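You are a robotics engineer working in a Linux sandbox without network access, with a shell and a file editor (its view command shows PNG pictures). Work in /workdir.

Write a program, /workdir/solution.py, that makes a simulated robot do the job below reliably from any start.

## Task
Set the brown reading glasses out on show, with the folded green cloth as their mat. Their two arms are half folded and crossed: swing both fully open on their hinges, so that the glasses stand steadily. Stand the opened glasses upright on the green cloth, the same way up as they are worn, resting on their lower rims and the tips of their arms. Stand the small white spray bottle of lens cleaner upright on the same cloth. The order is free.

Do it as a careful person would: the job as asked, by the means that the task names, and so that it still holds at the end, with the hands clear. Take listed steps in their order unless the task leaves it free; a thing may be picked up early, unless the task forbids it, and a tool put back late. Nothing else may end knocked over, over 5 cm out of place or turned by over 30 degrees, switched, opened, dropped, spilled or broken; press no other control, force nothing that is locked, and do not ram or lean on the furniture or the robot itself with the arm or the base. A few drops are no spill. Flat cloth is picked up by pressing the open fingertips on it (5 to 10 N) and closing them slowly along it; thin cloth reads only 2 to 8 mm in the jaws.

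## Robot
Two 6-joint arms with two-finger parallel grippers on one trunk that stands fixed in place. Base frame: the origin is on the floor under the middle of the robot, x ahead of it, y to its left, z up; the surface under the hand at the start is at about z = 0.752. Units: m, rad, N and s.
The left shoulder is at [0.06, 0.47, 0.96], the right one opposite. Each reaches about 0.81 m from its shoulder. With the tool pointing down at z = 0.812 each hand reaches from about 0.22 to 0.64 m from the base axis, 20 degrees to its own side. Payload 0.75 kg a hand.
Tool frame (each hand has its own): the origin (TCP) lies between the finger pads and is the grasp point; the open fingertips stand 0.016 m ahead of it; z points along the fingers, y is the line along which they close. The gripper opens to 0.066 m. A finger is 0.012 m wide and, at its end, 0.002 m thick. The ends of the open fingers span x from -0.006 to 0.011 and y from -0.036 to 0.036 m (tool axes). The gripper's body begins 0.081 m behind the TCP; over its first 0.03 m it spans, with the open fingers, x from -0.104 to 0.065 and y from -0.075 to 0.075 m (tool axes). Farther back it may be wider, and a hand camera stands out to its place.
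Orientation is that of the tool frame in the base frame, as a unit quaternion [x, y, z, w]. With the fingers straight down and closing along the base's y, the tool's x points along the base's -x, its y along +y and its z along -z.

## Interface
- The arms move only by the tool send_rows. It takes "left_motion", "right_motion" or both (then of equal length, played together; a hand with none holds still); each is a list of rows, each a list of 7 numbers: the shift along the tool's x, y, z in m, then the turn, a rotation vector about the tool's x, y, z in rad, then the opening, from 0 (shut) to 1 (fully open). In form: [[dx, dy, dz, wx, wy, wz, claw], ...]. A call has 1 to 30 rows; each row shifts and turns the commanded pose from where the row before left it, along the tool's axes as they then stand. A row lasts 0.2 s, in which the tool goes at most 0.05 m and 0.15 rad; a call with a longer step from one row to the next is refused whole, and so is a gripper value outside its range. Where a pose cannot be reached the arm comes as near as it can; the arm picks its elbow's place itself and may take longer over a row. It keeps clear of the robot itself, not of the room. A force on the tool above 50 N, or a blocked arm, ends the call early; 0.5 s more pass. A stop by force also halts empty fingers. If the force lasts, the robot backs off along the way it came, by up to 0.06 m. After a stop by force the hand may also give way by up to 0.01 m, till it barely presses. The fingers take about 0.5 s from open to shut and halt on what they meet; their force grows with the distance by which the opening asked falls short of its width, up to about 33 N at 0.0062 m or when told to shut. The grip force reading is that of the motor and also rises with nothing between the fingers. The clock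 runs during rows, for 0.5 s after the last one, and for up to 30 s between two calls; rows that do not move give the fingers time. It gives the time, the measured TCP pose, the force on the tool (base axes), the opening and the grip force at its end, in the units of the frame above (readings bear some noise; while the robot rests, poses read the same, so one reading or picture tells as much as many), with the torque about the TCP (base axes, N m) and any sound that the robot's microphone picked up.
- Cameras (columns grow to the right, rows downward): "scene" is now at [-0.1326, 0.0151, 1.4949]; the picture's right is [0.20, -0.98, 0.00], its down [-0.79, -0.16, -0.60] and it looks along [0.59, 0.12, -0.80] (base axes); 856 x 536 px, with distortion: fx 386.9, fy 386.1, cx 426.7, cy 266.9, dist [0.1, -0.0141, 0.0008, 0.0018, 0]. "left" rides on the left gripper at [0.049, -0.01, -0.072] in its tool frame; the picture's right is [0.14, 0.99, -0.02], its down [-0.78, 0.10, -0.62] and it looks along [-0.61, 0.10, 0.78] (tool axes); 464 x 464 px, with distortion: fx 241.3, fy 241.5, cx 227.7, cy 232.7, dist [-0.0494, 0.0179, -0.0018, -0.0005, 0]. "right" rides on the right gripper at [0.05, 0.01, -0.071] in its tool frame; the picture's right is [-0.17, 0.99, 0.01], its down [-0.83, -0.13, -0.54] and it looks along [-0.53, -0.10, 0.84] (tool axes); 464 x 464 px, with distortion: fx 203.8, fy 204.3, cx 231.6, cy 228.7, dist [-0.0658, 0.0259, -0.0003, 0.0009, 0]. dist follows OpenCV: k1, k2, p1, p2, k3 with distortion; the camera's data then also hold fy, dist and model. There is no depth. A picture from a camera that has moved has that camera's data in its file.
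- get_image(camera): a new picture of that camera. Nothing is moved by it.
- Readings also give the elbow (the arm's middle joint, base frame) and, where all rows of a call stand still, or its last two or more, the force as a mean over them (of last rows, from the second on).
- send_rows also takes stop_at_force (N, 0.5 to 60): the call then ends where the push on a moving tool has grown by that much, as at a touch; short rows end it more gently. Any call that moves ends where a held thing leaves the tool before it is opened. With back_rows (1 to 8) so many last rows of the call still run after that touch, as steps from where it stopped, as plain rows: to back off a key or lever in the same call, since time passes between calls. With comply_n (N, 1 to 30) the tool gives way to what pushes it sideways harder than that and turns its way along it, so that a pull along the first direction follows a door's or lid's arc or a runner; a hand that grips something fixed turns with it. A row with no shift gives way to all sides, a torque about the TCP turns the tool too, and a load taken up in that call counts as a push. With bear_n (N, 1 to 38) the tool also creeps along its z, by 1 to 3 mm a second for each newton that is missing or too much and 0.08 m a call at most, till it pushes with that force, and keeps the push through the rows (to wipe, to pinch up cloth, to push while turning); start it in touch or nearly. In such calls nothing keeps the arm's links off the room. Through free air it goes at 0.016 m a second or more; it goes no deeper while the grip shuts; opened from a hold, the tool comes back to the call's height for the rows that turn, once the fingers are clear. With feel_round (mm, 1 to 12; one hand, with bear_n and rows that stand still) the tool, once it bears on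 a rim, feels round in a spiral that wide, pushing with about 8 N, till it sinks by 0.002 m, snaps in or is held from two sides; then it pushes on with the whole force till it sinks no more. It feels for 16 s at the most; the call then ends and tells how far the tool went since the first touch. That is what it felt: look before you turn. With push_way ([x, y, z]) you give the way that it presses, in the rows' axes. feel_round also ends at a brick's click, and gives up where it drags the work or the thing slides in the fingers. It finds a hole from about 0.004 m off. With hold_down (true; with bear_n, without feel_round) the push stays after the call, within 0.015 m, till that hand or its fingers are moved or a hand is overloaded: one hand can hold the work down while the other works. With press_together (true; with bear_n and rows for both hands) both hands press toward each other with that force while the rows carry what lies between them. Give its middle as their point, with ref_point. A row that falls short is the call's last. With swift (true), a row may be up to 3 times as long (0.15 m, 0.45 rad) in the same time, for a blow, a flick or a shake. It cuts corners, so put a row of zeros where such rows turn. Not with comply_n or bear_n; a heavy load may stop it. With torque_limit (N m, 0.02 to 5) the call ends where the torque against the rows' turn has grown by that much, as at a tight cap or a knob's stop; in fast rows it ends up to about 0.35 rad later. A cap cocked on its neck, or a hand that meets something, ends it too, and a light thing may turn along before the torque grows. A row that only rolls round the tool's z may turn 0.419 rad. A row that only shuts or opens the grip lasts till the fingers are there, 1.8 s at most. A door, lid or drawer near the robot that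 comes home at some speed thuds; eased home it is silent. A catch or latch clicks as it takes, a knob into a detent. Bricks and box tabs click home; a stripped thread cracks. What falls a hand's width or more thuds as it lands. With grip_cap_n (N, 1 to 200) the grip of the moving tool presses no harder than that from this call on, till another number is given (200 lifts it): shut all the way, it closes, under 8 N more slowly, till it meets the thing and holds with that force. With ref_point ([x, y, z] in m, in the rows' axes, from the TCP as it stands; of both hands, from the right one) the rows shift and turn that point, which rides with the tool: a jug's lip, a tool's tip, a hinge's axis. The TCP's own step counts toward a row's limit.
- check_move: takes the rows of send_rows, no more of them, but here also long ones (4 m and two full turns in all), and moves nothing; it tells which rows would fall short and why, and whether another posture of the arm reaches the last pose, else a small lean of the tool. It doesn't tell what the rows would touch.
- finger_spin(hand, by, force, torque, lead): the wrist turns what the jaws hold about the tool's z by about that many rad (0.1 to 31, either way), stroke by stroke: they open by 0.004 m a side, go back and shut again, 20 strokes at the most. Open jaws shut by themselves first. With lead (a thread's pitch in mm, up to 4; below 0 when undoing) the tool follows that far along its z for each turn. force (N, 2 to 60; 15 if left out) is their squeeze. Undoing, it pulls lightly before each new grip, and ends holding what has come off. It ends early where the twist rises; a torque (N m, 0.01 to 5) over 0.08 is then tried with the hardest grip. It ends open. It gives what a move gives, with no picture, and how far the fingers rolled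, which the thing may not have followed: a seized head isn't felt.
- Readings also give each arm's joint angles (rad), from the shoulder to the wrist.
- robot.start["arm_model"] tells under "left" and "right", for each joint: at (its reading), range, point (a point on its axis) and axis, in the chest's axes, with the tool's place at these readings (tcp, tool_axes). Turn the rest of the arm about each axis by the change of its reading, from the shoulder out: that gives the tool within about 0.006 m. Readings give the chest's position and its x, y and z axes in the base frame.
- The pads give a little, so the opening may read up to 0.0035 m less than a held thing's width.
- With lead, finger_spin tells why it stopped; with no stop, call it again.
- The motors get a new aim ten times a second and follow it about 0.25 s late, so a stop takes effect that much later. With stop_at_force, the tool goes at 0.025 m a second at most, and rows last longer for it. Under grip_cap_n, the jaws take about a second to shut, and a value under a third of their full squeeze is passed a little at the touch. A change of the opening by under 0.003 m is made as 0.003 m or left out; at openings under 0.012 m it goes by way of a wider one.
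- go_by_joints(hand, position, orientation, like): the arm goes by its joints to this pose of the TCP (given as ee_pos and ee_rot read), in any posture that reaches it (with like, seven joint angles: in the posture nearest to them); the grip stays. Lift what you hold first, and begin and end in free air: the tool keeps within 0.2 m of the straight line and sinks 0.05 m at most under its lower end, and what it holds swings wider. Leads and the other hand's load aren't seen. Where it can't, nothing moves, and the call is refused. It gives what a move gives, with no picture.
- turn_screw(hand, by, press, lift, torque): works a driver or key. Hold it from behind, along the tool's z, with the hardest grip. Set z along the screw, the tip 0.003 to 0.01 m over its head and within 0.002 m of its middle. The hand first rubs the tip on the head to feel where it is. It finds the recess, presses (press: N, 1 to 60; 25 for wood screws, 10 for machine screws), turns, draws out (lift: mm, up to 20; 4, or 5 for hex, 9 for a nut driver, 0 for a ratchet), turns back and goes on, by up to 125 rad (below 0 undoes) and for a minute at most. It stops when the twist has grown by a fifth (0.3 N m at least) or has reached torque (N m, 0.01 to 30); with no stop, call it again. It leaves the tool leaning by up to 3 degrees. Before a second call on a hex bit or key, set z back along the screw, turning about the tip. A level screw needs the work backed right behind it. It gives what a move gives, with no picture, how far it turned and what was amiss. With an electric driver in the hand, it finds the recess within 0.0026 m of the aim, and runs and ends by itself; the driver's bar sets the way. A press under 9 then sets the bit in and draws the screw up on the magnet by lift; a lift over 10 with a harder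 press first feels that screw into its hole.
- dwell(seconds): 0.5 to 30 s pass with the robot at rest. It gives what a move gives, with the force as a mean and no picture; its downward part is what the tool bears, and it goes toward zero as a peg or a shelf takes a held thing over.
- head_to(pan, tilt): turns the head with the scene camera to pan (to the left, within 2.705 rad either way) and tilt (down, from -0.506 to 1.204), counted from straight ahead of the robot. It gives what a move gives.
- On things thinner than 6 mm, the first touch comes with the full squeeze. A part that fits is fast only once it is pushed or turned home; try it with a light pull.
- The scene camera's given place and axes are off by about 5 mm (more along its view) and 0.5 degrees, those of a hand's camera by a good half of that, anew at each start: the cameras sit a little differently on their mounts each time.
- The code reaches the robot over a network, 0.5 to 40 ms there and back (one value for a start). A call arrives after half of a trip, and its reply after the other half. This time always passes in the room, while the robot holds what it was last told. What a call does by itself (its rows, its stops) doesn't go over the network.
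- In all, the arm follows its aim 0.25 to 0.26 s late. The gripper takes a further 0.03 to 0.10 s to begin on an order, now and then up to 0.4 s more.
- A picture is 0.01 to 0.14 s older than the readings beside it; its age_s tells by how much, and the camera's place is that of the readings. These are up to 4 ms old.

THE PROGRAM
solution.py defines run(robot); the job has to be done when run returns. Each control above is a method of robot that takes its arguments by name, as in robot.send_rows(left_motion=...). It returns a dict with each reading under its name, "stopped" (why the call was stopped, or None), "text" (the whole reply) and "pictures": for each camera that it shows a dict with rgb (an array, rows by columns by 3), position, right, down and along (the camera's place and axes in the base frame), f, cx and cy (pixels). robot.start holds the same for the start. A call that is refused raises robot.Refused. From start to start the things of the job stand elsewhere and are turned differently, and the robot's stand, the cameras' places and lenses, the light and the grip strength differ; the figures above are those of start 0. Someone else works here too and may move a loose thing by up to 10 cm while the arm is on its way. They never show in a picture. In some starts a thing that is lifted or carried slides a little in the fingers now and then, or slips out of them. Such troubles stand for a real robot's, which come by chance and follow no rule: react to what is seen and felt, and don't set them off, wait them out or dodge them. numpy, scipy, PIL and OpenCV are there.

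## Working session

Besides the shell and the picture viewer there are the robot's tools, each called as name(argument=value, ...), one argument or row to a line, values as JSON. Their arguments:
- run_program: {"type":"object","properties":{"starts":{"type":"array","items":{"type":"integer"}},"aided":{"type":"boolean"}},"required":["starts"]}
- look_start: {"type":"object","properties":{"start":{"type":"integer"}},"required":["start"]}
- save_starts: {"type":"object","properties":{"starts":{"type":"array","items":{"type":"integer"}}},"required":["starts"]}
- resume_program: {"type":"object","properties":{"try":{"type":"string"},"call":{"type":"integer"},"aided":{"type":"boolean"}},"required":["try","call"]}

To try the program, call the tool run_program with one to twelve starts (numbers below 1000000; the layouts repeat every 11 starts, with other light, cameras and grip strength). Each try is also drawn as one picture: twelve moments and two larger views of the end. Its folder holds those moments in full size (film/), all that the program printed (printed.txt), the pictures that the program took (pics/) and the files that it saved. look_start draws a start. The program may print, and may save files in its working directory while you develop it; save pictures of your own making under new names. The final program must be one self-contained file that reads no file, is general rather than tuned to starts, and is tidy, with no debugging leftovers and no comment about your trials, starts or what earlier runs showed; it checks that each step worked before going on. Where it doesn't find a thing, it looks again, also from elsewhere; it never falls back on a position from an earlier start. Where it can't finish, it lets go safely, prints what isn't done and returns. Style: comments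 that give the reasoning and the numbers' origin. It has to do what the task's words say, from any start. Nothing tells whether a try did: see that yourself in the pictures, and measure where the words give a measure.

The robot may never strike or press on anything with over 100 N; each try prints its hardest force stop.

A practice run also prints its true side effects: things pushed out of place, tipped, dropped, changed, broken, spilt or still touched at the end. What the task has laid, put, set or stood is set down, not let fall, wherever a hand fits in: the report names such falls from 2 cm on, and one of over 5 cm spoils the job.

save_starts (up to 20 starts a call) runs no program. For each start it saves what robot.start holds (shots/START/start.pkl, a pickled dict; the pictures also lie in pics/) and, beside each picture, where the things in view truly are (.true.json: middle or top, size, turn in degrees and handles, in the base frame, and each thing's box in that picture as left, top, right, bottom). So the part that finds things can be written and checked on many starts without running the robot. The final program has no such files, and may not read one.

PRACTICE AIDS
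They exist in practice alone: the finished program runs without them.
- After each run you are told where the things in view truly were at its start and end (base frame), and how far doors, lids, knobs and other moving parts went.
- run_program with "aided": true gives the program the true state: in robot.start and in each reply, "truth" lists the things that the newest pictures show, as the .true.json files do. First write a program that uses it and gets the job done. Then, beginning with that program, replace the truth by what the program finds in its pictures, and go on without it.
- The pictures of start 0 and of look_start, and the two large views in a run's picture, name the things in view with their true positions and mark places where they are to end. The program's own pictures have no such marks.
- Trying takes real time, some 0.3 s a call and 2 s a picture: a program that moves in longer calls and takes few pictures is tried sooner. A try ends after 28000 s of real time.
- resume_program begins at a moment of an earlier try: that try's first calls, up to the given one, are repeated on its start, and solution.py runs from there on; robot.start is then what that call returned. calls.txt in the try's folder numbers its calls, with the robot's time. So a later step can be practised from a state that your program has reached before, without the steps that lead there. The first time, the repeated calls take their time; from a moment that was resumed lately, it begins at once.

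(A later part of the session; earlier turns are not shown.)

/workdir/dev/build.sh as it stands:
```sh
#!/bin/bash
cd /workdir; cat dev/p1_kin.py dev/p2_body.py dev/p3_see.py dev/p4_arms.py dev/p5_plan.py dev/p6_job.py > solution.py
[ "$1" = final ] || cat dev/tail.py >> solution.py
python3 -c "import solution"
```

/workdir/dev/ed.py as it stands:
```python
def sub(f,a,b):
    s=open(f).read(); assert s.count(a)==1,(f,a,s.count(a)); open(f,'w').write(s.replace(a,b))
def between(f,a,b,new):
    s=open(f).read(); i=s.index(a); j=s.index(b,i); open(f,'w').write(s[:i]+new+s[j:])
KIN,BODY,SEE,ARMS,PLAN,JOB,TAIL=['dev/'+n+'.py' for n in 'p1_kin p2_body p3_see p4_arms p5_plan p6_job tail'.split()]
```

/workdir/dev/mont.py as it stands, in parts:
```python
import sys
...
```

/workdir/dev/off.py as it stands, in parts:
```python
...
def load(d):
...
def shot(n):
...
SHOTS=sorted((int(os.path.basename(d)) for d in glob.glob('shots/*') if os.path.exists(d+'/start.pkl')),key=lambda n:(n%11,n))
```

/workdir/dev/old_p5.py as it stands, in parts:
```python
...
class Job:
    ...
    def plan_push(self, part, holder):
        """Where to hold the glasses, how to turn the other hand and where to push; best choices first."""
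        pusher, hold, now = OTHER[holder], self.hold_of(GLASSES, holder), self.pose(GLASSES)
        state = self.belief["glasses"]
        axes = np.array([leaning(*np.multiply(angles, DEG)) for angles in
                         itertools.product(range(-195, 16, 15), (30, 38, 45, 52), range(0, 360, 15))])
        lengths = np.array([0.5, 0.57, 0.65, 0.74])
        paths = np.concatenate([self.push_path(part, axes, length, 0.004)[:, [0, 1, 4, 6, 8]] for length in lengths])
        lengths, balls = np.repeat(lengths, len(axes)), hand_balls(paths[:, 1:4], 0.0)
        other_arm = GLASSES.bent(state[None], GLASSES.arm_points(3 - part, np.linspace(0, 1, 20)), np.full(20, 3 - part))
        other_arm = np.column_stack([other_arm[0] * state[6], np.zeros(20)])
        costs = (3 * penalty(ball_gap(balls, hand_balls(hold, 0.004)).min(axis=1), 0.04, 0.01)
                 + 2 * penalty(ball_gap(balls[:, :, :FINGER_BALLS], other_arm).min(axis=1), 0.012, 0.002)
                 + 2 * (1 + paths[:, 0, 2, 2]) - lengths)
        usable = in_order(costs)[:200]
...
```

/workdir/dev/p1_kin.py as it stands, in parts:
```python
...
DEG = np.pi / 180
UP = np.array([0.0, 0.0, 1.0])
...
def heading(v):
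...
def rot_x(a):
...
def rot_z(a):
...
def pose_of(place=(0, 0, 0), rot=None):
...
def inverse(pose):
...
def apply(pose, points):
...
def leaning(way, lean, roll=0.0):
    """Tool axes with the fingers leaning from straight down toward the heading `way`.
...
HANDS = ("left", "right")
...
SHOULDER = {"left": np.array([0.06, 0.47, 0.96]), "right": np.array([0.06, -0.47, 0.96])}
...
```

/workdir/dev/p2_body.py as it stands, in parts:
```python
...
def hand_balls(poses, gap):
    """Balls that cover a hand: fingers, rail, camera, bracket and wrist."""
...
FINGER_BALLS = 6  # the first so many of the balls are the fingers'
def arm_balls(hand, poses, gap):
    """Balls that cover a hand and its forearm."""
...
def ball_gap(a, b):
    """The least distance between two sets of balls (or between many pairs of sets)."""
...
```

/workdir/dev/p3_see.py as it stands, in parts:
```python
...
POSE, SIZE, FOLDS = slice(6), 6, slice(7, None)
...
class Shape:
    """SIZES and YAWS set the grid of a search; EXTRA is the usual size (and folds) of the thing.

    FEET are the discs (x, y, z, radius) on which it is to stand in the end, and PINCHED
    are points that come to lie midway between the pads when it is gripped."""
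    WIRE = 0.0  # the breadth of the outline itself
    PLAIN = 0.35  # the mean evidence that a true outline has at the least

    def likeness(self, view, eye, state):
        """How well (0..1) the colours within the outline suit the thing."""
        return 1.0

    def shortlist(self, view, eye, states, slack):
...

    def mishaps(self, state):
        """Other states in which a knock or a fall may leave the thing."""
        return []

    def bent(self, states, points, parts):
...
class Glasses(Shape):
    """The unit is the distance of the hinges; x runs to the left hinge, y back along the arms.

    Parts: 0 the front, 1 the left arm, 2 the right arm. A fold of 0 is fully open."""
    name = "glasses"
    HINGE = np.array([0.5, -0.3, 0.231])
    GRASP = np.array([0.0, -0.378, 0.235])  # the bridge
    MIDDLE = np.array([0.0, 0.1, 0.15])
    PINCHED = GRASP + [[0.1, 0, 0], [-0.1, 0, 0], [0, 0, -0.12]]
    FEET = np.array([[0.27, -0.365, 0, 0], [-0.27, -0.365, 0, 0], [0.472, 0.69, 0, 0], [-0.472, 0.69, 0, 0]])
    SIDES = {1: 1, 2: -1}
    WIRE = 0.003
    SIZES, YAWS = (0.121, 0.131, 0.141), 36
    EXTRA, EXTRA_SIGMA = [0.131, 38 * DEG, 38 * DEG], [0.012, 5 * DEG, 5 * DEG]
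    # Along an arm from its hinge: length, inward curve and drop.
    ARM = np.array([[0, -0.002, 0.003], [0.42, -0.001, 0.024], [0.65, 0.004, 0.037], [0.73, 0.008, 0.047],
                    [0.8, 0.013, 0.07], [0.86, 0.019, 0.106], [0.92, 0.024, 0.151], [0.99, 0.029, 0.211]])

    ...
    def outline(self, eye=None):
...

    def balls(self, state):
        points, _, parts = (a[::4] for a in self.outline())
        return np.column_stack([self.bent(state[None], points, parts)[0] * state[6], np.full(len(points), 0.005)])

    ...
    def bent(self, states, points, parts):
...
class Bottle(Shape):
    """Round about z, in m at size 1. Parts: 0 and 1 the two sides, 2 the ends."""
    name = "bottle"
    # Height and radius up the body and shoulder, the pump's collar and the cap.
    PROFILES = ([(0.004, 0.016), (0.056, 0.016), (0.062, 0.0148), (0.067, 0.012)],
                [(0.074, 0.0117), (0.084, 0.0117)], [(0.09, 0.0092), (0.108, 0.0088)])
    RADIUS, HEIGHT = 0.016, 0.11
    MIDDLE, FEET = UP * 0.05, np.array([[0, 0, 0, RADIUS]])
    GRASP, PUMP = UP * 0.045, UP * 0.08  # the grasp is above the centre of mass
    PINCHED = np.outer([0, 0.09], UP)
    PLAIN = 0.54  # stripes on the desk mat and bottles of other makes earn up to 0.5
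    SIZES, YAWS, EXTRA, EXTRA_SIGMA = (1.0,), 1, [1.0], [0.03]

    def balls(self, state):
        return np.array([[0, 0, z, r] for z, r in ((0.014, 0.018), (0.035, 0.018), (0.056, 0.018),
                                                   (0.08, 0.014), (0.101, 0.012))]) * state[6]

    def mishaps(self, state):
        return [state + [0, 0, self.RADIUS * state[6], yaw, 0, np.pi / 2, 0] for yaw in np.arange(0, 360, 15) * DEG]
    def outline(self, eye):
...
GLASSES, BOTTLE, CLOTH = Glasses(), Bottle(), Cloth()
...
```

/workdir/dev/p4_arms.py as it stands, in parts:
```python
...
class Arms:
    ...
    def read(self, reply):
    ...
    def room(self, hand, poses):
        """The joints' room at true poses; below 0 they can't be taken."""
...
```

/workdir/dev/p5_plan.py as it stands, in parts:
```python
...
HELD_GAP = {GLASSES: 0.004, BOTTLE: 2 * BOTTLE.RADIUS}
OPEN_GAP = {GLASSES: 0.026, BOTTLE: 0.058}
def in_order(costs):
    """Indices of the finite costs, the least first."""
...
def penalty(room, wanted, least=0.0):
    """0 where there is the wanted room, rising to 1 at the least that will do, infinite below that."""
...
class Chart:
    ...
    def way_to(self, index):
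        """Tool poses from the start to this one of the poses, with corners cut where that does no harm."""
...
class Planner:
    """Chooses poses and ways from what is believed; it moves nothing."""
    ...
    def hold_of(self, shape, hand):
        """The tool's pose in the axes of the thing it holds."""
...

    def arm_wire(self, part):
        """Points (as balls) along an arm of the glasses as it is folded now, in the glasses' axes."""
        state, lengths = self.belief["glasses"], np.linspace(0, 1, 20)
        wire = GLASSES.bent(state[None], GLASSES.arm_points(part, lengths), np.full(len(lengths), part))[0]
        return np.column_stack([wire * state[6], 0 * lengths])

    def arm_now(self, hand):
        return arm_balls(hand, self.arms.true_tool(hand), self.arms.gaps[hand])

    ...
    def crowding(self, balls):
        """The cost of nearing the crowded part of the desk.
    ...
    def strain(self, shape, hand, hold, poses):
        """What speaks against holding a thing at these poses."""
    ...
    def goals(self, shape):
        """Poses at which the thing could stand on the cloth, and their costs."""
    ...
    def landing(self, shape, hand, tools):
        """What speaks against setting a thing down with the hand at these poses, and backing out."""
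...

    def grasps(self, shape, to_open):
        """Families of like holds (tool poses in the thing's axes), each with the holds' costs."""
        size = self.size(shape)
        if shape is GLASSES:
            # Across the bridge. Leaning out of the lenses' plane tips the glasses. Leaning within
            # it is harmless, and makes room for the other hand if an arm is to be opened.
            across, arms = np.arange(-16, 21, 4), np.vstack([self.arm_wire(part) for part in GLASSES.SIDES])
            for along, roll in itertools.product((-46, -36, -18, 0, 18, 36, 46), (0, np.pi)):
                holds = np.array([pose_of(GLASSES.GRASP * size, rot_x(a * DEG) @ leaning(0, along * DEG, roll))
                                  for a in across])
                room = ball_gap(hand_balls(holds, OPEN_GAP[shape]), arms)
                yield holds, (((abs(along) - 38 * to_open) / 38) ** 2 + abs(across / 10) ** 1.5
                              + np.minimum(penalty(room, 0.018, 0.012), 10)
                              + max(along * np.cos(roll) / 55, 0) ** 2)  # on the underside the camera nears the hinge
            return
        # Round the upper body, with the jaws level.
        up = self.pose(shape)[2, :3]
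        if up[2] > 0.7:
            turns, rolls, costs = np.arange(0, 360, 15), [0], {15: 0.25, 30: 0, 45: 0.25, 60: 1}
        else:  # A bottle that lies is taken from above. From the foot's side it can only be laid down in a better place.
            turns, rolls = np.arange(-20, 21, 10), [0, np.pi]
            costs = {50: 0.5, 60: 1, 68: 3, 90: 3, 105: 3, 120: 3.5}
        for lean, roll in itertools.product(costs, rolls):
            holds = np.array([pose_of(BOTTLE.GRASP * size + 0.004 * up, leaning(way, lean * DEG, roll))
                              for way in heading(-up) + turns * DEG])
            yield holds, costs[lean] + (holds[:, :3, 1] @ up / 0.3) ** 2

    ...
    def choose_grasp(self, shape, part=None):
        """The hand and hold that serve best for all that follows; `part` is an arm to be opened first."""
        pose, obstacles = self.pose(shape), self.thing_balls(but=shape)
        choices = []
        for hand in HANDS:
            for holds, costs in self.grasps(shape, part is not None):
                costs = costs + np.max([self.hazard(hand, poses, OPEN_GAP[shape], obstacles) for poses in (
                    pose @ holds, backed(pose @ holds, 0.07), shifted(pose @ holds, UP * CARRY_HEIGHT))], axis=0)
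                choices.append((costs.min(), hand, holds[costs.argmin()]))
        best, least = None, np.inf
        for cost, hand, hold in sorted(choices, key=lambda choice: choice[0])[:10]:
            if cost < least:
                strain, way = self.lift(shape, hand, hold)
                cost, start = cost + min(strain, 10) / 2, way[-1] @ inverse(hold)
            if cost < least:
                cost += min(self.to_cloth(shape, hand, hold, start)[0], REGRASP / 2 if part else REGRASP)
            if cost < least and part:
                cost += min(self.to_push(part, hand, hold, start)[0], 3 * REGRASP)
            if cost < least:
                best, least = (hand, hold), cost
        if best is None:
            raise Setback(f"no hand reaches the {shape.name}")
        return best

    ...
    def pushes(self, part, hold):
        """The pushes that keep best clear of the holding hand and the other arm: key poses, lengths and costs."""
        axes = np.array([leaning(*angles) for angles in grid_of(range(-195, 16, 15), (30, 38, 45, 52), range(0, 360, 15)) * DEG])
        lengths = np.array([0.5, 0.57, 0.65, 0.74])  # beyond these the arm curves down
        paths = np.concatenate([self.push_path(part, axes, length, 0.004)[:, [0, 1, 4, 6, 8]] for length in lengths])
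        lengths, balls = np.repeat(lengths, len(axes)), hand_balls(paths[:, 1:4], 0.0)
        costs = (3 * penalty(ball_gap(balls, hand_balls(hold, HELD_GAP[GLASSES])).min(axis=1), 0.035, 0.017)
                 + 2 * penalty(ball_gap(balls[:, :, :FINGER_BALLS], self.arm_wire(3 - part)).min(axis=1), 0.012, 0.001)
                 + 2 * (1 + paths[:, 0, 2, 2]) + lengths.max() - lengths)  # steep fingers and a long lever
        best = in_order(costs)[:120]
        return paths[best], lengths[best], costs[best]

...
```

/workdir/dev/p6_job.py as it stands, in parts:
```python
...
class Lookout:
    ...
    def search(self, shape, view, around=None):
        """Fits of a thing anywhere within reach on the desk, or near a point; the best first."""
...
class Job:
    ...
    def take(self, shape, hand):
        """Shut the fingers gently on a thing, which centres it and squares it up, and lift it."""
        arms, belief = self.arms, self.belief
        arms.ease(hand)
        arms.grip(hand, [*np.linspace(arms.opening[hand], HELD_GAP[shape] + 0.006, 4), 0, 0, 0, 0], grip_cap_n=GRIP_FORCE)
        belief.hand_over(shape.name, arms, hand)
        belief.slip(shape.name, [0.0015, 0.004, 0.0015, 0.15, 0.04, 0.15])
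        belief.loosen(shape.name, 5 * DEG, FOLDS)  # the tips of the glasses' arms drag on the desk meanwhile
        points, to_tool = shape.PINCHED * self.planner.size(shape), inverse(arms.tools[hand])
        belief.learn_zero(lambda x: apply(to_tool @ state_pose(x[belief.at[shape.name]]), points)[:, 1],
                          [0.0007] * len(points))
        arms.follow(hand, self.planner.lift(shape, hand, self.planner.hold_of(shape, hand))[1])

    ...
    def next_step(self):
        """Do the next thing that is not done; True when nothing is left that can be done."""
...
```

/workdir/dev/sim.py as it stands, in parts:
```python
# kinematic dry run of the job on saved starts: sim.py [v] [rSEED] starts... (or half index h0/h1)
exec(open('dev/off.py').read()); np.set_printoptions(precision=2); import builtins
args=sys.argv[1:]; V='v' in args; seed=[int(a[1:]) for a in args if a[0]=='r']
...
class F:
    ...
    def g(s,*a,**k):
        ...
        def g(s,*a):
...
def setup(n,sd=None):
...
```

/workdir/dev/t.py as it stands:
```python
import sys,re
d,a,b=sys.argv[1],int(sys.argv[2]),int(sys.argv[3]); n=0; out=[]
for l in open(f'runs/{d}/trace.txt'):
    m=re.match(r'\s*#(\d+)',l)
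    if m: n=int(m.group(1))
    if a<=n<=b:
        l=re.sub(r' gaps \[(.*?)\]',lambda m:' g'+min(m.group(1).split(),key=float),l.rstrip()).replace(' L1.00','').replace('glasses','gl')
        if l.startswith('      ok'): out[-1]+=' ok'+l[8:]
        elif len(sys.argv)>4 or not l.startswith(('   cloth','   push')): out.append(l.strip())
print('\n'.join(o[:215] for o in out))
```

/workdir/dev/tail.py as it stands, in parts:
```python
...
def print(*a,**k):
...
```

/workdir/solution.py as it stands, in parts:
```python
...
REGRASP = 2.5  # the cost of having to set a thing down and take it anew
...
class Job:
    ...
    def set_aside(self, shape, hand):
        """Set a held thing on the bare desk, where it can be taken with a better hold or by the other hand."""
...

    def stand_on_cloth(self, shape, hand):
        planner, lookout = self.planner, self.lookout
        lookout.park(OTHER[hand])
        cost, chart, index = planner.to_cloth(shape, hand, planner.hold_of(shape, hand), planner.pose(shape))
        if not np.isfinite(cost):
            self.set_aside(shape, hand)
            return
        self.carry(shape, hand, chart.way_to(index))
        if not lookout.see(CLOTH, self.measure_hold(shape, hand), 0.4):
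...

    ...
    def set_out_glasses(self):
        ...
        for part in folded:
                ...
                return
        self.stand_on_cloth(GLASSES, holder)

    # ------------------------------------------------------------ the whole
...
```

```bash
cd /workdir && cat > dev/t30.py <<'E'
import sys; sys.argv=['x','lib','0']; exec(open('dev/sim.py').read())
for n,sd in ((5,None),(5,0),(5,2),(223,None),(223,0)):
    setup(n,sd); P=J.planner; B=J.belief; g=B['glasses']; br=apply(P.pose(GLASSES),GLASSES.GRASP*g[6])
    print(n,sd,'bridge',br,'yaw',round(g[3]/DEG),'bottle',B['bottle'][:2],'cloth',B['cloth'][:2],'r',[round(np.linalg.norm((br-SHOULDER[h])[:2]),3) for h in HANDS])
    pose=P.pose(GLASSES)
    for hand in HANDS:
        print('  ',hand,[round(float(P.arms.room(hand,pose@holds).max()),2) for holds,c in P.grasps(GLASSES,True)])
E
python3 dev/t30.py
```

```text
5 None bridge [0.58 0.01 0.79] yaw 93 bottle [0.59 0.13] cloth [0.35 0.24] r [np.float64(0.694), np.float64(0.703)]
   left [0.08, 0.08, 0.06, 0.06, -0.35, -0.35, -0.35, -0.35, -0.35, -0.35, -0.35, -0.35, -0.35, -0.35]
   right [-0.35, -0.35, -0.35, -0.35, -0.35, -0.35, -0.35, -0.35, -0.35, -0.35, -0.06, -0.06, -0.04, -0.04]
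5 0 bridge [ 0.65 -0.04  0.79] yaw 95 bottle [0.59 0.13] cloth [0.35 0.24] r [np.float64(0.78), np.float64(0.724)]
   left [-0.35, -0.35, -0.35, -0.35, -0.35, -0.35, -0.35, -0.35, -0.35, -0.35, -0.35, -0.35, -0.35, -0.35]
   right [-0.35, -0.35, -0.35, -0.35, -0.35, -0.35, -0.35, -0.35, -0.35, -0.35, -0.35, -0.35, -0.35, -0.35]
5 2 bridge [ 0.59 -0.04  0.79] yaw 114 bottle [0.59 0.13] cloth [0.35 0.24] r [np.float64(0.735), np.float64(0.687)]
   left [-0.02, -0.02, -0.35, -0.35, -0.35, -0.35, -0.35, -0.35, -0.35, -0.35, -0.35, -0.35, -0.35, -0.35]
   right [-0.35, -0.35, -0.35, -0.35, -0.35, -0.35, -0.35, -0.35, -0.35, -0.35, -0.35, -0.35, -0.35, -0.35]
223 None bridge [ 0.51 -0.02  0.73] yaw 79 bottle [0.49 0.13] cloth [0.24 0.24] r [np.float64(0.664), np.float64(0.642)]
   left [0.01, 0.01, 0.04, 0.04, -0.02, -0.02, -0.35, -0.35, -0.35, -0.35, -0.35, -0.35, -0.35, -0.35]
   right [-0.35, -0.35, -0.35, -0.35, -0.35, -0.35, -0.35, -0.35, 0.11, 0.11, 0.16, 0.16, 0.16, 0.16]
223 0 bridge [ 0.57 -0.01  0.73] yaw 91 bottle [0.49 0.13] cloth [0.24 0.24] r [np.float64(0.702), np.float64(0.689)]
   left [-0.1, -0.1, -0.12, -0.12, -0.35, -0.35, -0.35, -0.35, -0.35, -0.35, -0.35, -0.35, -0.35, -0.35]
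   right [-0.35, -0.35, -0.35, -0.35, -0.35, -0.35, -0.35, -0.35, -0.35, -0.35, -0.06, -0.06, -0.06, -0.06]
```

```bash
cd /workdir && python3 dev/t22.py '0[12]*' | grep -E 'moved|^[0-9]+$' | cut -c1-150; grep -l -i 'someone\|moved' runs/*/printed.txt | head; ls runs | wc -l
```

```text
018_start100 moved glasses@88 341
018_start108 moved glasses@169 14
028_start100 moved cloth@325 25
51
111
```

```bash
cd /workdir && ls runs/035_start330 runs/035_start330/pics | head -30; cat > dev/t31.py <<'E'
exec(open('dev/off.py').read()); import re
for d in sorted(glob.glob('runs/*/log.pkl')):
    n=int(re.search(r'start(\d+)',d).group(1))
    if n not in SHOTS: continue
    log=pickle.load(open(d,'rb'))
    if not isinstance(log[0],dict): continue
    T=shot(n)[1]; o={}; held=set()
    for e in log:
        held|=set(e['belief'][3])
        for k,t in e['truth'].items():
            if k in T and 'centre' in t and 'centre' in T[k] and k not in o and not(('reading' in k and 'glasses' in held) or ('spray' in k and 'bottle' in held)):
                m=np.linalg.norm(np.subtract(t['centre'],T[k]['centre']))
                if m>.012: o[k]=(e['n'],round(m*1e3))
    if o: print(d,o)
E
python3 dev/t31.py | cut -c1-200
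```

```text
runs/035_start330:
calls.txt
film
film.png
lead.pkl
log.pkl
moves.txt
pics
printed.txt
solution.py
trace.txt

runs/035_start330/pics:
000_left.json
000_left.png
000_right.json
000_right.png
000_scene.json
000_scene.png
005_scene.json
005_scene.png
007_left.json
007_left.png
012_scene.json
012_scene.png
015_left.json
015_left.png
019_left.json
019_left.png
025_right.jsonTraceback (most recent call last):
  File "/workdir/dev/t31.py", line 9, in <module>
    held|=set(e['belief'][3])
              ~^^^^^^^^^^
KeyError: 'belief'
```

```bash
cd /workdir && sed -i "s/if not isinstance(log\[0\],dict): continue/if not isinstance(log[0],dict) or 'belief' not in log[0]: continue/" dev/t31.py; python3 dev/t31.py | cut -c1-200; df -h /workdir | tail -1
```

```text
runs/009_start5/log.pkl {'reading glasses right temple': (29, 23), 'reading glasses': (29, 23)}
runs/018_start105/log.pkl {'cleaner lid': (48, 134), 'ultrasonic cleaner': (48, 133), 'cleaner start button': (48, 133), 'refill bottle': (48, 18)}
runs/022_start17/log.pkl {'refill cap': (4, 208)}
runs/028_start0/log.pkl {'folded cleaning cloth': (440, 39), 'spray bottle': (440, 257), 'spray pump': (440, 257), 'spray cap': (440, 256)}
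runs/028_start100/log.pkl {'spray bottle': (161, 223), 'spray pump': (161, 223), 'spray cap': (161, 223), 'folded cleaning cloth': (325, 25)}
runs/028_start105/log.pkl {'refill bottle': (32, 20)}
/dev/vda        252G  5.6G   76G   7% /
```

```bash
cd /workdir && python3 - <<'E'
exec(open('dev/ed.py').read())
between(PLAN,'    def arm_wire(self, part):','    def arm_now(','')
between(SEE,'''    def balls(self, state):
        points, _, parts = (a[::4] for a in self.outline())''','    def mishaps(self, state):\n        return [np.r_','''    def wire(self, state, *parts):
        """Points (as balls without girth, in m) along these parts, as they are folded in this state."""
        points, _, owners = self.outline()
        points = self.bent(state[None], points, owners)[0, np.isin(owners, parts)]
        return np.column_stack([points * state[6], np.zeros(len(points))])

    def balls(self, state):
        return self.wire(state, 0, 1, 2)[::4] + [0, 0, 0, 0.005]

    def handle(self, state, part):
        """The points of a part that come to lie midway between the pads when it is gripped at the first of them."""
        if part == 0:
            return (self.BRIDGE + [[0, 0, 0], [0.1, 0, 0], [-0.1, 0, 0], [0, 0, -0.12]]) * state[6]
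        return self.wire(state, part)[[12, 9, 15], :3]  # on the straight stretch, short of where the arms cross

    def part_at(self, state, hold):
        return np.argmin([np.linalg.norm(self.handle(state, part)[0] - hold[:3, 3]) for part in range(3)])

    def pinched(self, state, hold):
        return self.handle(state, self.part_at(state, hold))[1:]

''')
sub(SEE,'''    GRASP = np.array([0.0, -0.378, 0.235])  # the bridge
''','''    BRIDGE = np.array([0.0, -0.378, 0.235])
''')
sub(SEE,'''    PINCHED = GRASP + [[0.1, 0, 0], [-0.1, 0, 0], [0, 0, -0.12]]
''','')
sub(SEE,'''    PINCHED = np.outer([0, 0.09], UP)
''','')
sub(SEE,'''    def mishaps(self, state):
        return [state + [0, 0, self.RADIUS''','''    def pinched(self, state, hold):
        return np.outer([0, 0.09 * state[6]], UP)

    def mishaps(self, state):
        return [state + [0, 0, self.RADIUS''')
sub(SEE,'''    FEET are the discs (x, y, z, radius) on which it is to stand in the end, and PINCHED
    are points that come to lie midway between the pads when it is gripped."""''','''    FEET are the discs (x, y, z, radius) on which it is to stand in the end. `balls` cover a thing that
    can be gripped, and `pinched` gives points that come to lie midway between the pads in some hold."""''')
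sub(JOB,'''        points, to_tool = shape.PINCHED * self.planner.size(shape), inverse(arms.tools[hand])
''','''        points, to_tool = shape.pinched(belief[shape.name], self.planner.hold_of(shape, hand)), inverse(arms.tools[hand])
''')
between(PLAN,'    def grasps(self, shape, to_open):','        # Round the upper body','''    def glasses_grasps(self, to_open):
        """Families of like holds (tool poses in the glasses' axes), each with the holds' costs."""
        state, across = self.belief["glasses"], np.arange(-16, 21, 4)

        def family(part, way, along, roll):
            holds = np.array([pose_of(GLASSES.handle(state, part)[0], rot_z(way) @ rot_x(a) @ leaning(0, along * DEG, roll))
                              for a in across * DEG])
            room = ball_gap(hand_balls(holds, OPEN_GAP[GLASSES]), GLASSES.wire(state, *{0, 1, 2} - {part}))
            return holds, abs(across / 10) ** 1.5 + np.minimum(penalty(room, 0.018, 0.012), 10)

        # Across the bridge. Leaning out of the lenses' plane tips the glasses. Leaning within
        # it is harmless, and makes room for the other hand if an arm is to be opened.
        for along, roll in itertools.product((-46, -36, -18, 0, 18, 36, 46), (0, np.pi)):
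            holds, costs = family(0, 0, along, roll)
            yield holds, (costs + ((abs(along) - 38 * to_open) / 38) ** 2
                          + max(along * np.cos(roll) / 55, 0) ** 2)  # on the underside the camera nears the hinge
        # If the bridge is out of reach, they can still be fetched nearer by an arm.
        for part, along, roll in itertools.product(GLASSES.SIDES, (-58, -46, -30, 30, 46), (0, np.pi)):
            holds, costs = family(part, np.pi / 2 + GLASSES.SIDES[part] * state[SIZE + part], along, roll)
            yield holds, costs / 2 + 4

    def bottle_grasps(self):
        """The same for the bottle: round its upper body, with the jaws level."""
        size = self.size(BOTTLE)
''')
sub(PLAN,'''        size = self.size(BOTTLE)
        # Round the upper body, with the jaws level.
        up = self.pose(shape)[2, :3]
''','''        size, up = self.size(BOTTLE), self.pose(BOTTLE)[2, :3]
''')
sub(PLAN,'for holds, costs in self.grasps(shape, part is not None):','for holds, costs in self.glasses_grasps(part is not None) if shape is GLASSES else self.bottle_grasps():')
sub(PLAN,'''        costs = (3 * penalty(ball_gap(balls, hand_balls(hold, HELD_GAP[GLASSES])).min(axis=1), 0.035, 0.017)
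                 + 2 * penalty(ball_gap(balls[:, :, :FINGER_BALLS], self.arm_wire(3 - part)).min(axis=1), 0.012, 0.001)''','''        state = self.belief["glasses"]
        past_arm = ball_gap(balls[:, :, :FINGER_BALLS], GLASSES.wire(state, 3 - part)).min(axis=1)
        costs = (3 * penalty(ball_gap(balls, hand_balls(hold, HELD_GAP[GLASSES])).min(axis=1), 0.035, 0.017)
                 + 2 * penalty(past_arm, 0.012, 0.001)''')
sub(PLAN,'''        best = in_order(costs)[:120]
''','''        best = in_order(costs)[:120] if GLASSES.part_at(state, hold) == 0 else []  # only a held front resists the push
''')
E
grep -n 'GLASSES.GRASP\|arm_wire\|PINCHED\|\.grasps(' dev/p*.py dev/tail.py dev/sim.py dev/off.py; dev/build.sh; python3 dev/sim.py v r0 r2 5 223 | cut -c1-200;  python3 dev/sim.py v 0 4 | cut -c1-200
```

```text
5 r0 ok Gr o1(inf)x aside Gr o1(1.0) o2(0.5) c(inf) aside Gl c(0.2) Bl c(1.5) |
5 r2 ok Gr o1(inf)x aside Gr o1(1.0) o2(0.5) c(inf) aside Gl c(0.2) Bl c(1.5) |
223 r0 ok Gr o2(inf)x aside Gl o2(2.7) o1(0.6) c(10.0) Bl c(1.0) |
223 r2 ok Gr o2(inf)x aside Gl o2(2.7) o1(0.6) c(10.0) Bl c(1.0) |
0 ok Gl o1(4.9) o2(1.1) c(0.6) Bl c(1.1) |
4 ok Gr o1(4.3) o2(0.8) c(0.2) Bl c(0.7) |
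```

```bash
cd /workdir && cat > dev/t32.py <<'E'
import sys; A=sys.argv[1:]; sys.argv=['x','lib','0']; exec(open('dev/sim.py').read())
f=Planner.to_cloth
def g(P,shape,hand,hold,start):
    r=f(P,shape,hand,hold,start)
    if log[-1][0]=='c' and np.isfinite(r[0]):
        c,i=r[1],r[2]; goals,costs=P.goals(shape); way=np.array(c.way_to(i))
        print(shape.name,hand,'total',r[0],'goal',costs[i],'landing',P.landing(shape,hand,goals[i]@hold),'way',c.costs[i],'end',c.strain[i],'hold z',hold[:3,2])
        for w in way[::4]:
            p=w@inverse(hold); b=arm_balls(hand,w,.02); print('   ',p[:3,3],round(heading(p[:3,0])/DEG),f'{float(c.strain_at(p)):.2f} crowd {P.crowding(b):.2f} room {P.arms.room(hand,w):.2f}')
    return r
Planner.to_cloth=g
setup(int(A[0]),int(A[1]) if len(A)>1 else None)
for _ in range(9):
    if J.next_step(): break
print(log)
E
python3 dev/t32.py 223 0 | cut -c1-200 | head -40
```

```text
glasses left total 9.981947959514603 goal 2.462350974196233 landing 2.98876517949736 way 4.530831805821011 end 3.7602264228406064 hold z [-0.59 -0.   -0.81]
    [0.36 0.06 0.74] 165 0.00 crowd 0.00 room 0.19
    [0.37 0.06 0.74] -175 0.08 crowd 0.00 room 0.45
    [0.38 0.06 0.74] -155 0.00 crowd 0.00 room 0.45
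    [0.39 0.06 0.74] -135 0.00 crowd 0.00 room 0.33
    [0.37 0.06 0.74] -115 0.01 crowd 0.00 room 0.22
    [0.35 0.07 0.74] -95 0.01 crowd 0.00 room 0.13
    [0.34 0.09 0.74] -74 0.04 crowd 0.00 room 0.10
    [0.33 0.11 0.74] -53 0.00 crowd 0.00 room 0.12
    [0.32 0.14 0.74] -33 0.00 crowd 0.00 room 0.19
    [0.31 0.16 0.74] -12 0.00 crowd 0.00 room 0.28
    [0.3  0.18 0.74] 8 0.42 crowd 0.00 room 0.39
    [0.29 0.2  0.74] 29 0.23 crowd 0.00 room 0.50
    [0.27 0.22 0.74] 50 1.92 crowd 1.17 room 0.61
bottle left total 1.0316516827877331 goal 0.008765434981684693 landing 0.00023084148659595002 way 0.23963889317565074 end 0.0 hold z [ 0.13 -0.48 -0.87]
    [0.47 0.15 0.74] 0 0.00 crowd 0.00 room 0.29
    [0.41 0.16 0.76] -20 0.00 crowd 0.00 room 0.44
    [0.35 0.18 0.77] -40 0.00 crowd 0.00 room 0.59
    [0.3  0.21 0.78] -60 0.09 crowd 0.00 room 0.66
    [0.24 0.24 0.77] -65 0.00 crowd 0.00 room 0.44
['Gr', 'o2(inf)x', 'aside', 'Gl', 'o2(2.7)', 'o1(0.6)', 'c(10.0)', 'Bl', 'c(1.0)']
```

```bash
cd /workdir && python3 - <<'E'
exec(open('dev/ed.py').read())
sub(JOB,'''    def stand_on_cloth(self, shape, hand):
        planner, lookout''','''    def stand_on_cloth(self, shape, hand, most=np.inf):
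        """If that would cost more than `most` with this hold, set the thing aside instead."""
        planner, lookout''')
sub(JOB,'''        if not np.isfinite(cost):
            self.set_aside(shape, hand)''','''        if cost >= most:
            self.set_aside(shape, hand)''')
sub(JOB,'''        self.stand_on_cloth(GLASSES, holder)
''','''        self.stand_on_cloth(GLASSES, holder, 2 * REGRASP if folded else np.inf)
''')
E
cat > dev/exp6.py <<'E'

_gg=Planner.glasses_grasps; _first=[1]
def _only_arms(s,to_open):
    fam=list(_gg(s,to_open))
    if _first: _first.pop(); return fam[14:]
    return fam
Planner.glasses_grasps=_only_arms
E
dev/build.sh; cat dev/exp6.py >> solution.py
```

```text
(no output)
```

run_program(
  starts=[313,316,329,223],
  aided=true,
)

```text
start 313: the program ran to its end; ended at 326 s after 177 calls; force stops 0; side effects: none; picture: runs/037_start313/film.png
truly, at the start (base frame, m): reading glasses left temple middle [0.499, 0.022, 0.777], turned to 33.7 degrees (shut 84.0, open 0.0); reading glasses right temple middle [0.507, -0.007, 0.777], turned to 41.4 degrees (shut 88.0, open 0.0); reading glasses middle [0.572, 0.007, 0.778], turned 93.0 degrees; folded cleaning cloth middle [0.348, 0.244, 0.764]; spray bottle middle [0.594, 0.134, 0.797], turned -110.0 degrees; spray cap middle [0.594, 0.134, 0.854], turned -110.0 degrees; spray pump middle [0.594, 0.134, 0.805], turned -110.0 degrees; lens brush middle [0.604, -0.222, 0.762], turned -12.0 degrees; cleaner lid middle [0.555, -0.38, 0.847], turned to -0.0 degrees (shut 0.0, open 98.0); grey sunglasses middle [0.722, 0.235, 0.772], turned -103.0 degrees; blue glasses case middle [0.716, 0.237, 0.766], turned -102.0 degrees; cleaner start button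 middle [0.489, -0.435, 0.838], slid to -0.0 (shut 0.0, open 0.002); ultrasonic cleaner middle [0.544, -0.379, 0.797], turned -94.0 degrees; blue glasses case lid middle [0.767, 0.226, 0.803], turned to 100.0 degrees (shut 0.0, open 100.0)
truly, at the end (base frame, m): reading glasses left temple middle [0.418, 0.251, 0.79], turned to 0.1 degrees (shut 84.0, open 0.0); reading glasses right temple middle [0.292, 0.276, 0.79], turned to 0.4 degrees (shut 88.0, open 0.0); reading glasses middle [0.338, 0.178, 0.79], turned -11.0 degrees; folded cleaning cloth middle [0.349, 0.243, 0.763]; spray bottle middle [0.349, 0.246, 0.808], turned -119.0 degrees; cleaner start button middle [0.489, -0.435, 0.838], slid to -0.0 (shut 0.0, open 0.002); spray button middle [0.348, 0.246, 0.867], slid to -0.0 (shut 0.0, open 0.004); spray cap middle [0.348, 0.246, 0.864], turned -119.0 degrees; cleaner lid middle [0.555, -0.38, 0.847], turned to -0.0 degrees (shut 0.0, open 98.0); spray pump middle [0.349, 0.246, 0.816], turned -119.0 degrees; refill cap middle [0.507, -0.589, 0.85], turned -58.0 degrees; ultrasonic cleaner middle [0.544, -0.379, 0.797], turned -94.0 degrees; refill bottle middle [0.507, -0.589, 0.805], turned -58.0 degrees; keyboard middle [0.728, -0.462, 1.044], turned -92.0 degrees
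truly, parts that move: reading glasses left temple turns from 84 (shut) to 0 (open) degrees: 33.7 at the start, -0 to 34.4 on the way, 0.1 at the end; reading glasses right temple turns from 88 (shut) to 0 (open) degrees: 41.4 at the start, -0 to 41.4 on the way, 0.4 at the end; cleaner lid turns from 0 (shut) to 98 (open) degrees: -0 at the start, -0 to -0 on the way, -0 at the end; cleaner start button slides from 0 (shut) to 2 (open) mm: -0 at the start, -0 to -0 on the way, -0 at the end; blue glasses case lid turns from 0 (shut) to 100 (open) degrees: 100 at the start, 100 to 100 on the way, 100 at the end; thumb stick turns from 0 (shut) to 20 (open) degrees: 0 at the start, 0 to 0 on the way, 0 at the end; spray button slides from 0 (shut) to 4 (open) mm: -0 at the start, -0 to -0 on the way, -0 at the end; grey sunglasses right temple turns from 88 (shut) to 0 (open) degrees: 88.5 at the start, 88.5 to 88.5 on the way, 88.5 at the end
Done.
TRUE feet [7 7 6 6] z 15 tilt [0 1] fold [0.1 0.4] bottle tilt 1 in 65
cpu 41 desk 0.7546 [0.6 -0.1 0.2 0.4 1.0 -2.8] [-1.0 0.7 -0.7 3.8 -0.7 4.3]

start 316: the program ran to its end; ended at 227 s after 116 calls; force stops 0; side effects: none; picture: runs/037_start316/film.png
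truly, at the start (base frame, m): reading glasses left temple middle [0.686, -0.25, 0.823], turned to 35.4 degrees (shut 84.0, open 0.0); reading glasses right temple middle [0.708, -0.234, 0.823], turned to 41.4 degrees (shut 88.0, open 0.0); reading glasses middle [0.672, -0.18, 0.823], turned -156.0 degrees; folded cleaning cloth middle [0.41, -0.047, 0.81]; spray bottle middle [0.644, -0.068, 0.846], turned -122.0 degrees; spray cap middle [0.644, -0.068, 0.905], turned -122.0 degrees; spray pump middle [0.644, -0.068, 0.854], turned -122.0 degrees; grey sunglasses middle [0.752, 0.052, 0.819], turned -96.0 degrees; blue glasses case middle [0.744, 0.053, 0.812], turned -94.0 degrees; lens brush middle [0.712, -0.367, 0.808], turned 29.0 degrees
truly, at the end (base frame, m): reading glasses left temple middle [0.46, -0.101, 0.838], turned to 0.0 degrees (shut 84.0, open 0.0); reading glasses right temple middle [0.408, 0.014, 0.837], turned to 0.0 degrees (shut 88.0, open 0.0); reading glasses middle [0.356, -0.079, 0.836], turned -66.0 degrees; folded cleaning cloth middle [0.41, -0.047, 0.809]; spray bottle middle [0.41, -0.046, 0.857], turned -6.0 degrees; spray button middle [0.41, -0.045, 0.919], slid to -0.0 (shut 0.0, open 0.004); spray cap middle [0.41, -0.045, 0.916], turned -6.0 degrees; spray pump middle [0.41, -0.046, 0.865], turned -6.0 degrees; cleaner lid middle [0.664, -0.615, 0.899], turned to -0.0 degrees (shut 0.0, open 98.0)
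truly, parts that move: reading glasses left temple turns from 84 (shut) to 0 (open) degrees: 35.4 at the start, -0 to 35.4 on the way, 0 at the end; reading glasses right temple turns from 88 (shut) to 0 (open) degrees: 41.4 at the start, -0 to 48.8 on the way, 0 at the end; blue glasses case lid turns from 0 (shut) to 100 (open) degrees: 100 at the start, 100 to 100 on the way, 100 at the end; thumb stick turns from 0 (shut) to 20 (open) degrees: 0 at the start, 0 to 0 on the way, 0 at the end; lower controller button slides from 0 (shut) to 2 (open) mm: -0 at the start, -0 to -0 on the way, -0 at the end; cleaner lid turns from 0 (shut) to 98 (open) degrees: -0 at the start, -0 to -0 on the way, -0 at the end; spray button slides from 0 (shut) to 4 (open) mm: -0 at the start, -0 to -0 on the way, -0 at the end; computer power button slides from 0 (shut) to 2 (open) mm: -0 at the start, -0 to -0 on the way, -0 at the end
Done.
TRUE feet [15 16 11 11] z 18 tilt [0 1] fold [0.0 0.0] bottle tilt 1 in 68
cpu 25 desk 0.799 [-1.1 -0.5 0.9 2.8 -1.4 -1.8] [-1.0 0.6 -0.6 3.1 1.3 1.0]

start 329: the program ran to its end; ended at 330 s after 183 calls; force stops 0; side effects: none; picture: runs/037_start329/film.png
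truly, at the start (base frame, m): reading glasses left temple middle [0.691, -0.32, 0.826], turned to 41.5 degrees (shut 84.0, open 0.0); reading glasses right temple middle [0.692, -0.289, 0.826], turned to 35.4 degrees (shut 88.0, open 0.0); reading glasses middle [0.617, -0.319, 0.827], turned -82.0 degrees; folded cleaning cloth middle [0.404, -0.059, 0.811]; spray bottle middle [0.681, -0.195, 0.847], turned -91.0 degrees
truly, at the end (base frame, m): reading glasses left temple middle [0.441, -0.112, 0.841], turned to -0.0 degrees (shut 84.0, open 0.0); reading glasses right temple middle [0.394, 0.025, 0.839], turned to -0.0 degrees (shut 88.0, open 0.0); reading glasses middle [0.325, -0.076, 0.838], turned -71.0 degrees; folded cleaning cloth middle [0.404, -0.059, 0.81]; spray bottle middle [0.409, -0.058, 0.858], turned 7.0 degrees; spray cap middle [0.408, -0.059, 0.918], turned 7.0 degrees; spray pump middle [0.409, -0.058, 0.866], turned 7.0 degrees
truly, parts that move: reading glasses left temple turns from 84 (shut) to 0 (open) degrees: 41.5 at the start, -0 to 41.5 on the way, -0 at the end; reading glasses right temple turns from 88 (shut) to 0 (open) degrees: 35.4 at the start, -0 to 35.5 on the way, -0 at the end; blue glasses case lid turns from 0 (shut) to 100 (open) degrees: 100 at the start, 100 to 100 on the way, 100 at the end; spray button slides from 0 (shut) to 4 (open) mm: -0 at the start, -0 to -0 on the way, -0 at the end; grey sunglasses left temple turns from 84 (shut) to 0 (open) degrees: 83.5 at the start, 83.5 to 83.5 on the way, 83.5 at the end; lower controller button slides from 0 (shut) to 2 (open) mm: -0 at the start, -0 to -0 on the way, -0 at the end; upper controller button slides from 0 (shut) to 2 (open) mm: -0 at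 the start, -0 to -0 on the way, -0 at the end; cleaner lid turns from 0 (shut) to 98 (open) degrees: -0 at the start, -0 to -0 on the way, -0 at the end
@112 Setback: the bottle would not stand
Done.
TRUE feet [1 0 7 7] z 15 tilt [-0 2] fold [-0.0 -0.0] bottle tilt 1 in 69
cpu 37 desk 0.8036 [0.2 0.3 -0.5 -0.9 -0.7 4.5] [-0.1 0.2 -0.8 -0.2 0.0 1.8]

start 223: the program ran to its end; ended at 372 s after 146 calls; force stops 0; side effects: reading glasses was dropped, not set down; picture: runs/037_start223/film.png
truly, at the start (base frame, m): reading glasses left temple middle [0.45, 0.007, 0.724], turned to 41.5 degrees (shut 84.0, open 0.0); reading glasses right temple middle [0.439, -0.018, 0.724], turned to 35.5 degrees (shut 88.0, open 0.0); reading glasses middle [0.509, -0.014, 0.725], turned 79.0 degrees; folded cleaning cloth middle [0.242, 0.238, 0.711]; spray bottle middle [0.487, 0.133, 0.743], turned -97.0 degrees; refill cap middle [0.467, -0.632, 0.795], turned -113.0 degrees; refill cap middle [0.552, -0.723, 0.794], turned -77.0 degrees; spray cap middle [0.487, 0.133, 0.797], turned -97.0 degrees; spray pump middle [0.487, 0.133, 0.75], turned -97.0 degrees; funnel middle [0.457, -0.769, 0.725], turned -128.0 degrees; refill bottle middle [0.467, -0.632, 0.752], turned -113.0 degrees; empty refill bottle middle [0.552, -0.723, 0.75], turned -77.0 degrees; measuring jug middle [0.499, -0.896, 0.771], turned -87.0 degrees; grey sunglasses middle [0.587, 0.239, 0.719], turned -96.0 degrees; ultrasonic cleaner plug middle [0.678, -0.722, 0.778], turned -87.0 degrees; blue glasses case middle [0.581, 0.241, 0.713], turned -95.0 degrees
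truly, at the end (base frame, m): reading glasses left temple middle [0.33, -0.391, 0.71], turned to 11.8 degrees (shut 84.0, open 0.0); reading glasses right temple middle [0.361, -0.488, 0.71], turned to 4.5 degrees (shut 88.0, open 0.0); reading glasses middle [0.266, -0.458, 0.723], turned 107.0 degrees; folded cleaning cloth middle [0.242, 0.238, 0.711]; spray bottle middle [0.487, 0.133, 0.743], turned -97.0 degrees; cleaner start button middle [0.443, -0.416, 0.782], slid to -0.0 (shut 0.0, open 0.001); keyboard middle [0.67, -0.415, 0.977], turned -85.0 degrees; cleaner lid middle [0.498, -0.356, 0.79], turned to -0.0 degrees (shut 0.0, open 98.0); ultrasonic cleaner middle [0.488, -0.357, 0.743], turned -87.0 degrees; refill cap middle [0.467, -0.632, 0.795], turned -113.0 degrees
truly, parts that move: reading glasses left temple turns from 84 (shut) to 0 (open) degrees: 41.5 at the start, -0 to 42.8 on the way, 11.8 at the end; reading glasses right temple turns from 88 (shut) to 0 (open) degrees: 35.5 at the start, -0 to 35.6 on the way, 4.5 at the end; cleaner start button slides from 0 (shut) to 1 (open) mm: -0 at the start, -0 to -0 on the way, -0 at the end; cleaner lid turns from 0 (shut) to 98 (open) degrees: -0 at the start, -0 to -0 on the way, -0 at the end; blue glasses case lid turns from 0 (shut) to 100 (open) degrees: 100 at the start, 100 to 100 on the way, 100 at the end; brown glasses case lid turns from 0 (shut) to 94 (open) degrees: 94 at the start, 94 to 94 on the way, 94 at the end; grey sunglasses right temple turns from 88 (shut) to 0 (open) degrees: 88.4 at the start, 88.4 to 88.4 on the way, 88.4 at the end; spray button slides from 0 (shut) to 4 (open) mm: -0 at the start, -0 to -0 on the way, -0 at the end
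#72 !! ['stopped in row 4 (right hand): the held thing left the tool; the commanded pose is now the measured one']
@72 Setback: the right hand was stopped: stopped in row 4 (right hand): the held thing left the tool; the commanded pose is now the measured one
@78 Setback: the glasses: not where expected
#84 !! ['heard: thud']
Not done: the glasses could not be found
TRUE feet [-460 -502 -374 -465] z 35 tilt [0 -170] fold [11.8 4.5] bottle tilt 0 in -201
cpu 80 desk 0.7032 [-0.9 0.3 -0.5 4.2 1.8 0.3] [-1.1 -0.2 0.2 3.9 -0.1 0.6]
```

```bash
cd /workdir && dev/build.sh; python3 dev/t.py 037_start223 50 92 | cut -c1-200; awk '($1>=66 && $1<=86)' runs/037_start223/moves.txt | cut -c1-150; python3 dev/show.py 3 400 037_start223:$(grep -oE '^ +#(6[5-9]|7[0-9]|8[0-6]) ' runs/037_start223/trace.txt | tr -d ' #' | uniq | head -6 | paste -sd,)
```

```text
#51 l:gl sup 0.73 seen 0.65 sur 1.1 [0.68 0.75 0.64] g1.5 ok [420 -31 738 74 -0 -0 126 43 -1] err [-0.8 3.9 2.1 -0.1 0.4 -0.7 -0.9 1.1 -0.6] fold [42.2 -0.0]
#53 l:gl sup 0.61 seen 0.47 sur 1.4 [0.73 0.61 0.43] g0.0 ok [418 -31 737 74 1 0 126 43 -1] err [-2.7 2.8 1.3 0.1 1.1 -0.5 -1.1 0.9 -0.6] fold [42.2 -0.0]
#60 l:gl sup 0.68 seen 0.63 sur 1.3 [0.73 0.68 0.55] g1.5 ok [417 -32 736 76 1 -1 126 1 -0] err [-2.8 4.9 1.8 -0.7 0.7 0.4 -0.3 1.1 -0.5] fold [-0.0 0.0]
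#60 t=133 stand_on_cloth gl right
#61 t=139 set_aside gl right
#64 l:gl sup 0.69 seen 0.69 sur 0.6 [0.73 0.65 0.60] g1.5 ok [362 1 740 89 -1 -0 126 1 -1] err [-2.8 3.0 2.7 0.0 0.2 -0.4 -1.2 0.7 -0.5] fold [0.0 -0.0]
#64 t=147 put_down gl right
#72 !! ['stopped in row 4 (right hand): the held thing left the tool; the commanded pose is now the measured one']
Setback: the right hand was stopped: stopped in row 4 (right hand): the held thing left the tool; the commanded pose is now the measured one
#72 t=157 free_hands
#73 t=159 pick_up gl
grasp left z [-0.31 0.00 -0.95] x [-0.95 0.00 0.31]
#76 l:gl sup 0.06 seen 1.00 sur 2.6 [0.10 0.03 0.01] g0.2
#78 l:gl sup 0.25 seen 0.97 sur 6.7 [0.46 0.01 0.03] g0.2
Setback: the gl: not where expected
#78 t=176 free_hands
#78 t=176 find gl
#80 search gl left ['0.48/0.31@[0.40 0.03]', '0.47/0.30@[0.40 0.02]', '0.46/0.29@[0.40 -0.05]']
#83 search gl scene ['0.60/0.40@[0.77 -0.65]', '0.57/0.37@[0.76 -0.64]', '0.57/0.37@[0.74 -0.66]'] ok [768 -648 703 -45 0 0 126 16 72] err [454.1 -284.6 -397.7 -61.0 -35.7 -1.7 -1.0 16.0 71.8] fold [-
#84 !! ['heard: thud']
#86 r:gl sup 0.11 seen 1.00 sur 3.8 [0.11 0.14 0.07] g66.0
#88 r:gl sup 0.13 seen 1.00 sur 2.2 [0.13 0.08 0.14] g66.0 ok [744 -660 703 78 0 0 126 20 41] err [434.1 -215.4 -33.9 -28.6 0.0 170.3 -1.8 8.3 36.5] fold [11.8 4.5]
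#90 r:gl sup 0.14 seen 1.00 sur 1.5 [0.14 0.18 0.09] g66.0
#92 r:gl sup 0.14 seen 1.00 sur 1.2 [0.11 0.22 0.11] g66.0 ok [730 -579 703 35 0 0 126 -0 -4] err [419.7 -134.3 -33.8 -71.9 0.0 170.3 -1.7 -11.9 -8.1] fold [11.8 4.5]
66 149.4 right 4 [0.3968, 0.0018, 0.7358] [0.766, 0.909, 0.0, 1.482, 1.299, 0.585, -1.941] F [-10.5, -12.3, 9.0] gap 0.0015 16.5 other 0.066
67 150.3 right 2 [0.3964, 0.0019, 0.7316] [0.768, 0.92, 0.0, 1.478, 1.307, 0.581, -1.955] F [-11.5, -12.7, 7.9] gap 0.0015 15.9 other 0.066
68 152.9 right 10 [0.3955, 0.0039, 0.7245] [0.768, 0.942, 0.0, 1.464, 1.332, 0.588, -1.979] F [-11.8, -10.8, 9.6] gap 0.0015 16.2 other 0.066
69 153.8 right 2 [0.3971, 0.0059, 0.7245] [0.768, 0.949, 0.0, 1.456, 1.34, 0.588, -1.984] F [-12.2, -12.1, 12.0] gap 0.0014 15.6 other 0.066
70 154.7 right 2 [0.3984, 0.0082, 0.7242] [0.768, 0.955, 0.0, 1.45, 1.37, 0.588, -2.011] F [-12.0, -12.3, 13.8] gap 0.0014 15.9 other 0.066
71 155.5 right 1 [0.3986, 0.0082, 0.7241] [0.768, 0.955, 0.0, 1.449, 1.365, 0.588, -2.0] F [-6.3, -5.8, 5.6] gap 0.0013 15.6 other 0.066
72 157.4 right 4 [0.3984, 0.0078, 0.7237] [0.768, 0.956, 0.0, 1.449, 1.36, 0.588, -2.009] F [-3.6, -1.8, 1.7] gap 0.0003 32.8 other 0.066
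73 159.1 right 6 [0.3988, -0.0592, 0.7796] [0.656, 0.721, 0.0, 1.71, 1.33, 0.658, -2.07] F [11.9, 11.7, -12.2] gap 0.0003 33.3 other 0.066
74 167.4 right 28 [0.3391, -0.411, 1.1219] [0.241, -0.358, 0.0, 1.742, -0.047, 1.56, -0.033] F [11.5, 3.1, 4.5] gap 0.0002 32.6 other 0.066
75 172.5 left 22 [0.2842, 0.0059, 0.8752] [1.26, 0.492, 0.0, 1.573, -0.494, 0.857, 2.403] F [-4.4, 15.6, 0.9] gap 0.066 0.0 other 0.0002
77 175.8 left 11 [0.3311, 0.0659, 0.8759] [0.962, 0.3, 0.0, 1.922, 0.124, 0.384, 2.433] F [8.1, -12.7, -5.5] gap 0.066 0.1 other 0.0002
79 180.0 left 16 [0.259, 0.0364, 0.8988] [1.241, 0.276, 0.0, 1.847, -0.417, 0.635, 1.988] F [1.6, -1.7, -9.8] gap 0.066 0.2 other 0.0002
81 188.6 left 29 [0.3517, 0.4905, 1.117] [-0.141, -0.349, 0.0, 1.756, 0.103, 1.52, -0.016] F [3.4, -2.2, -8.1] gap 0.066 0.0 other 0.0002
84 203.8 right 30 [0.5114, -0.5591, 1.1327] [-0.55, -0.07, 0.0, 1.859, 1.314, 0.977, 1.126] F [0.6, 0.3, 5.3] gap 0.066 0.1 other 0.066
85 208.0 right 18 [0.5247, -0.7011, 0.8535] [-0.745, 0.564, 0.0, 1.892, 1.67, 0.822, 1.428] F [2.3, -3.5, 5.5] gap 0.066 0.1 other 0.066
```

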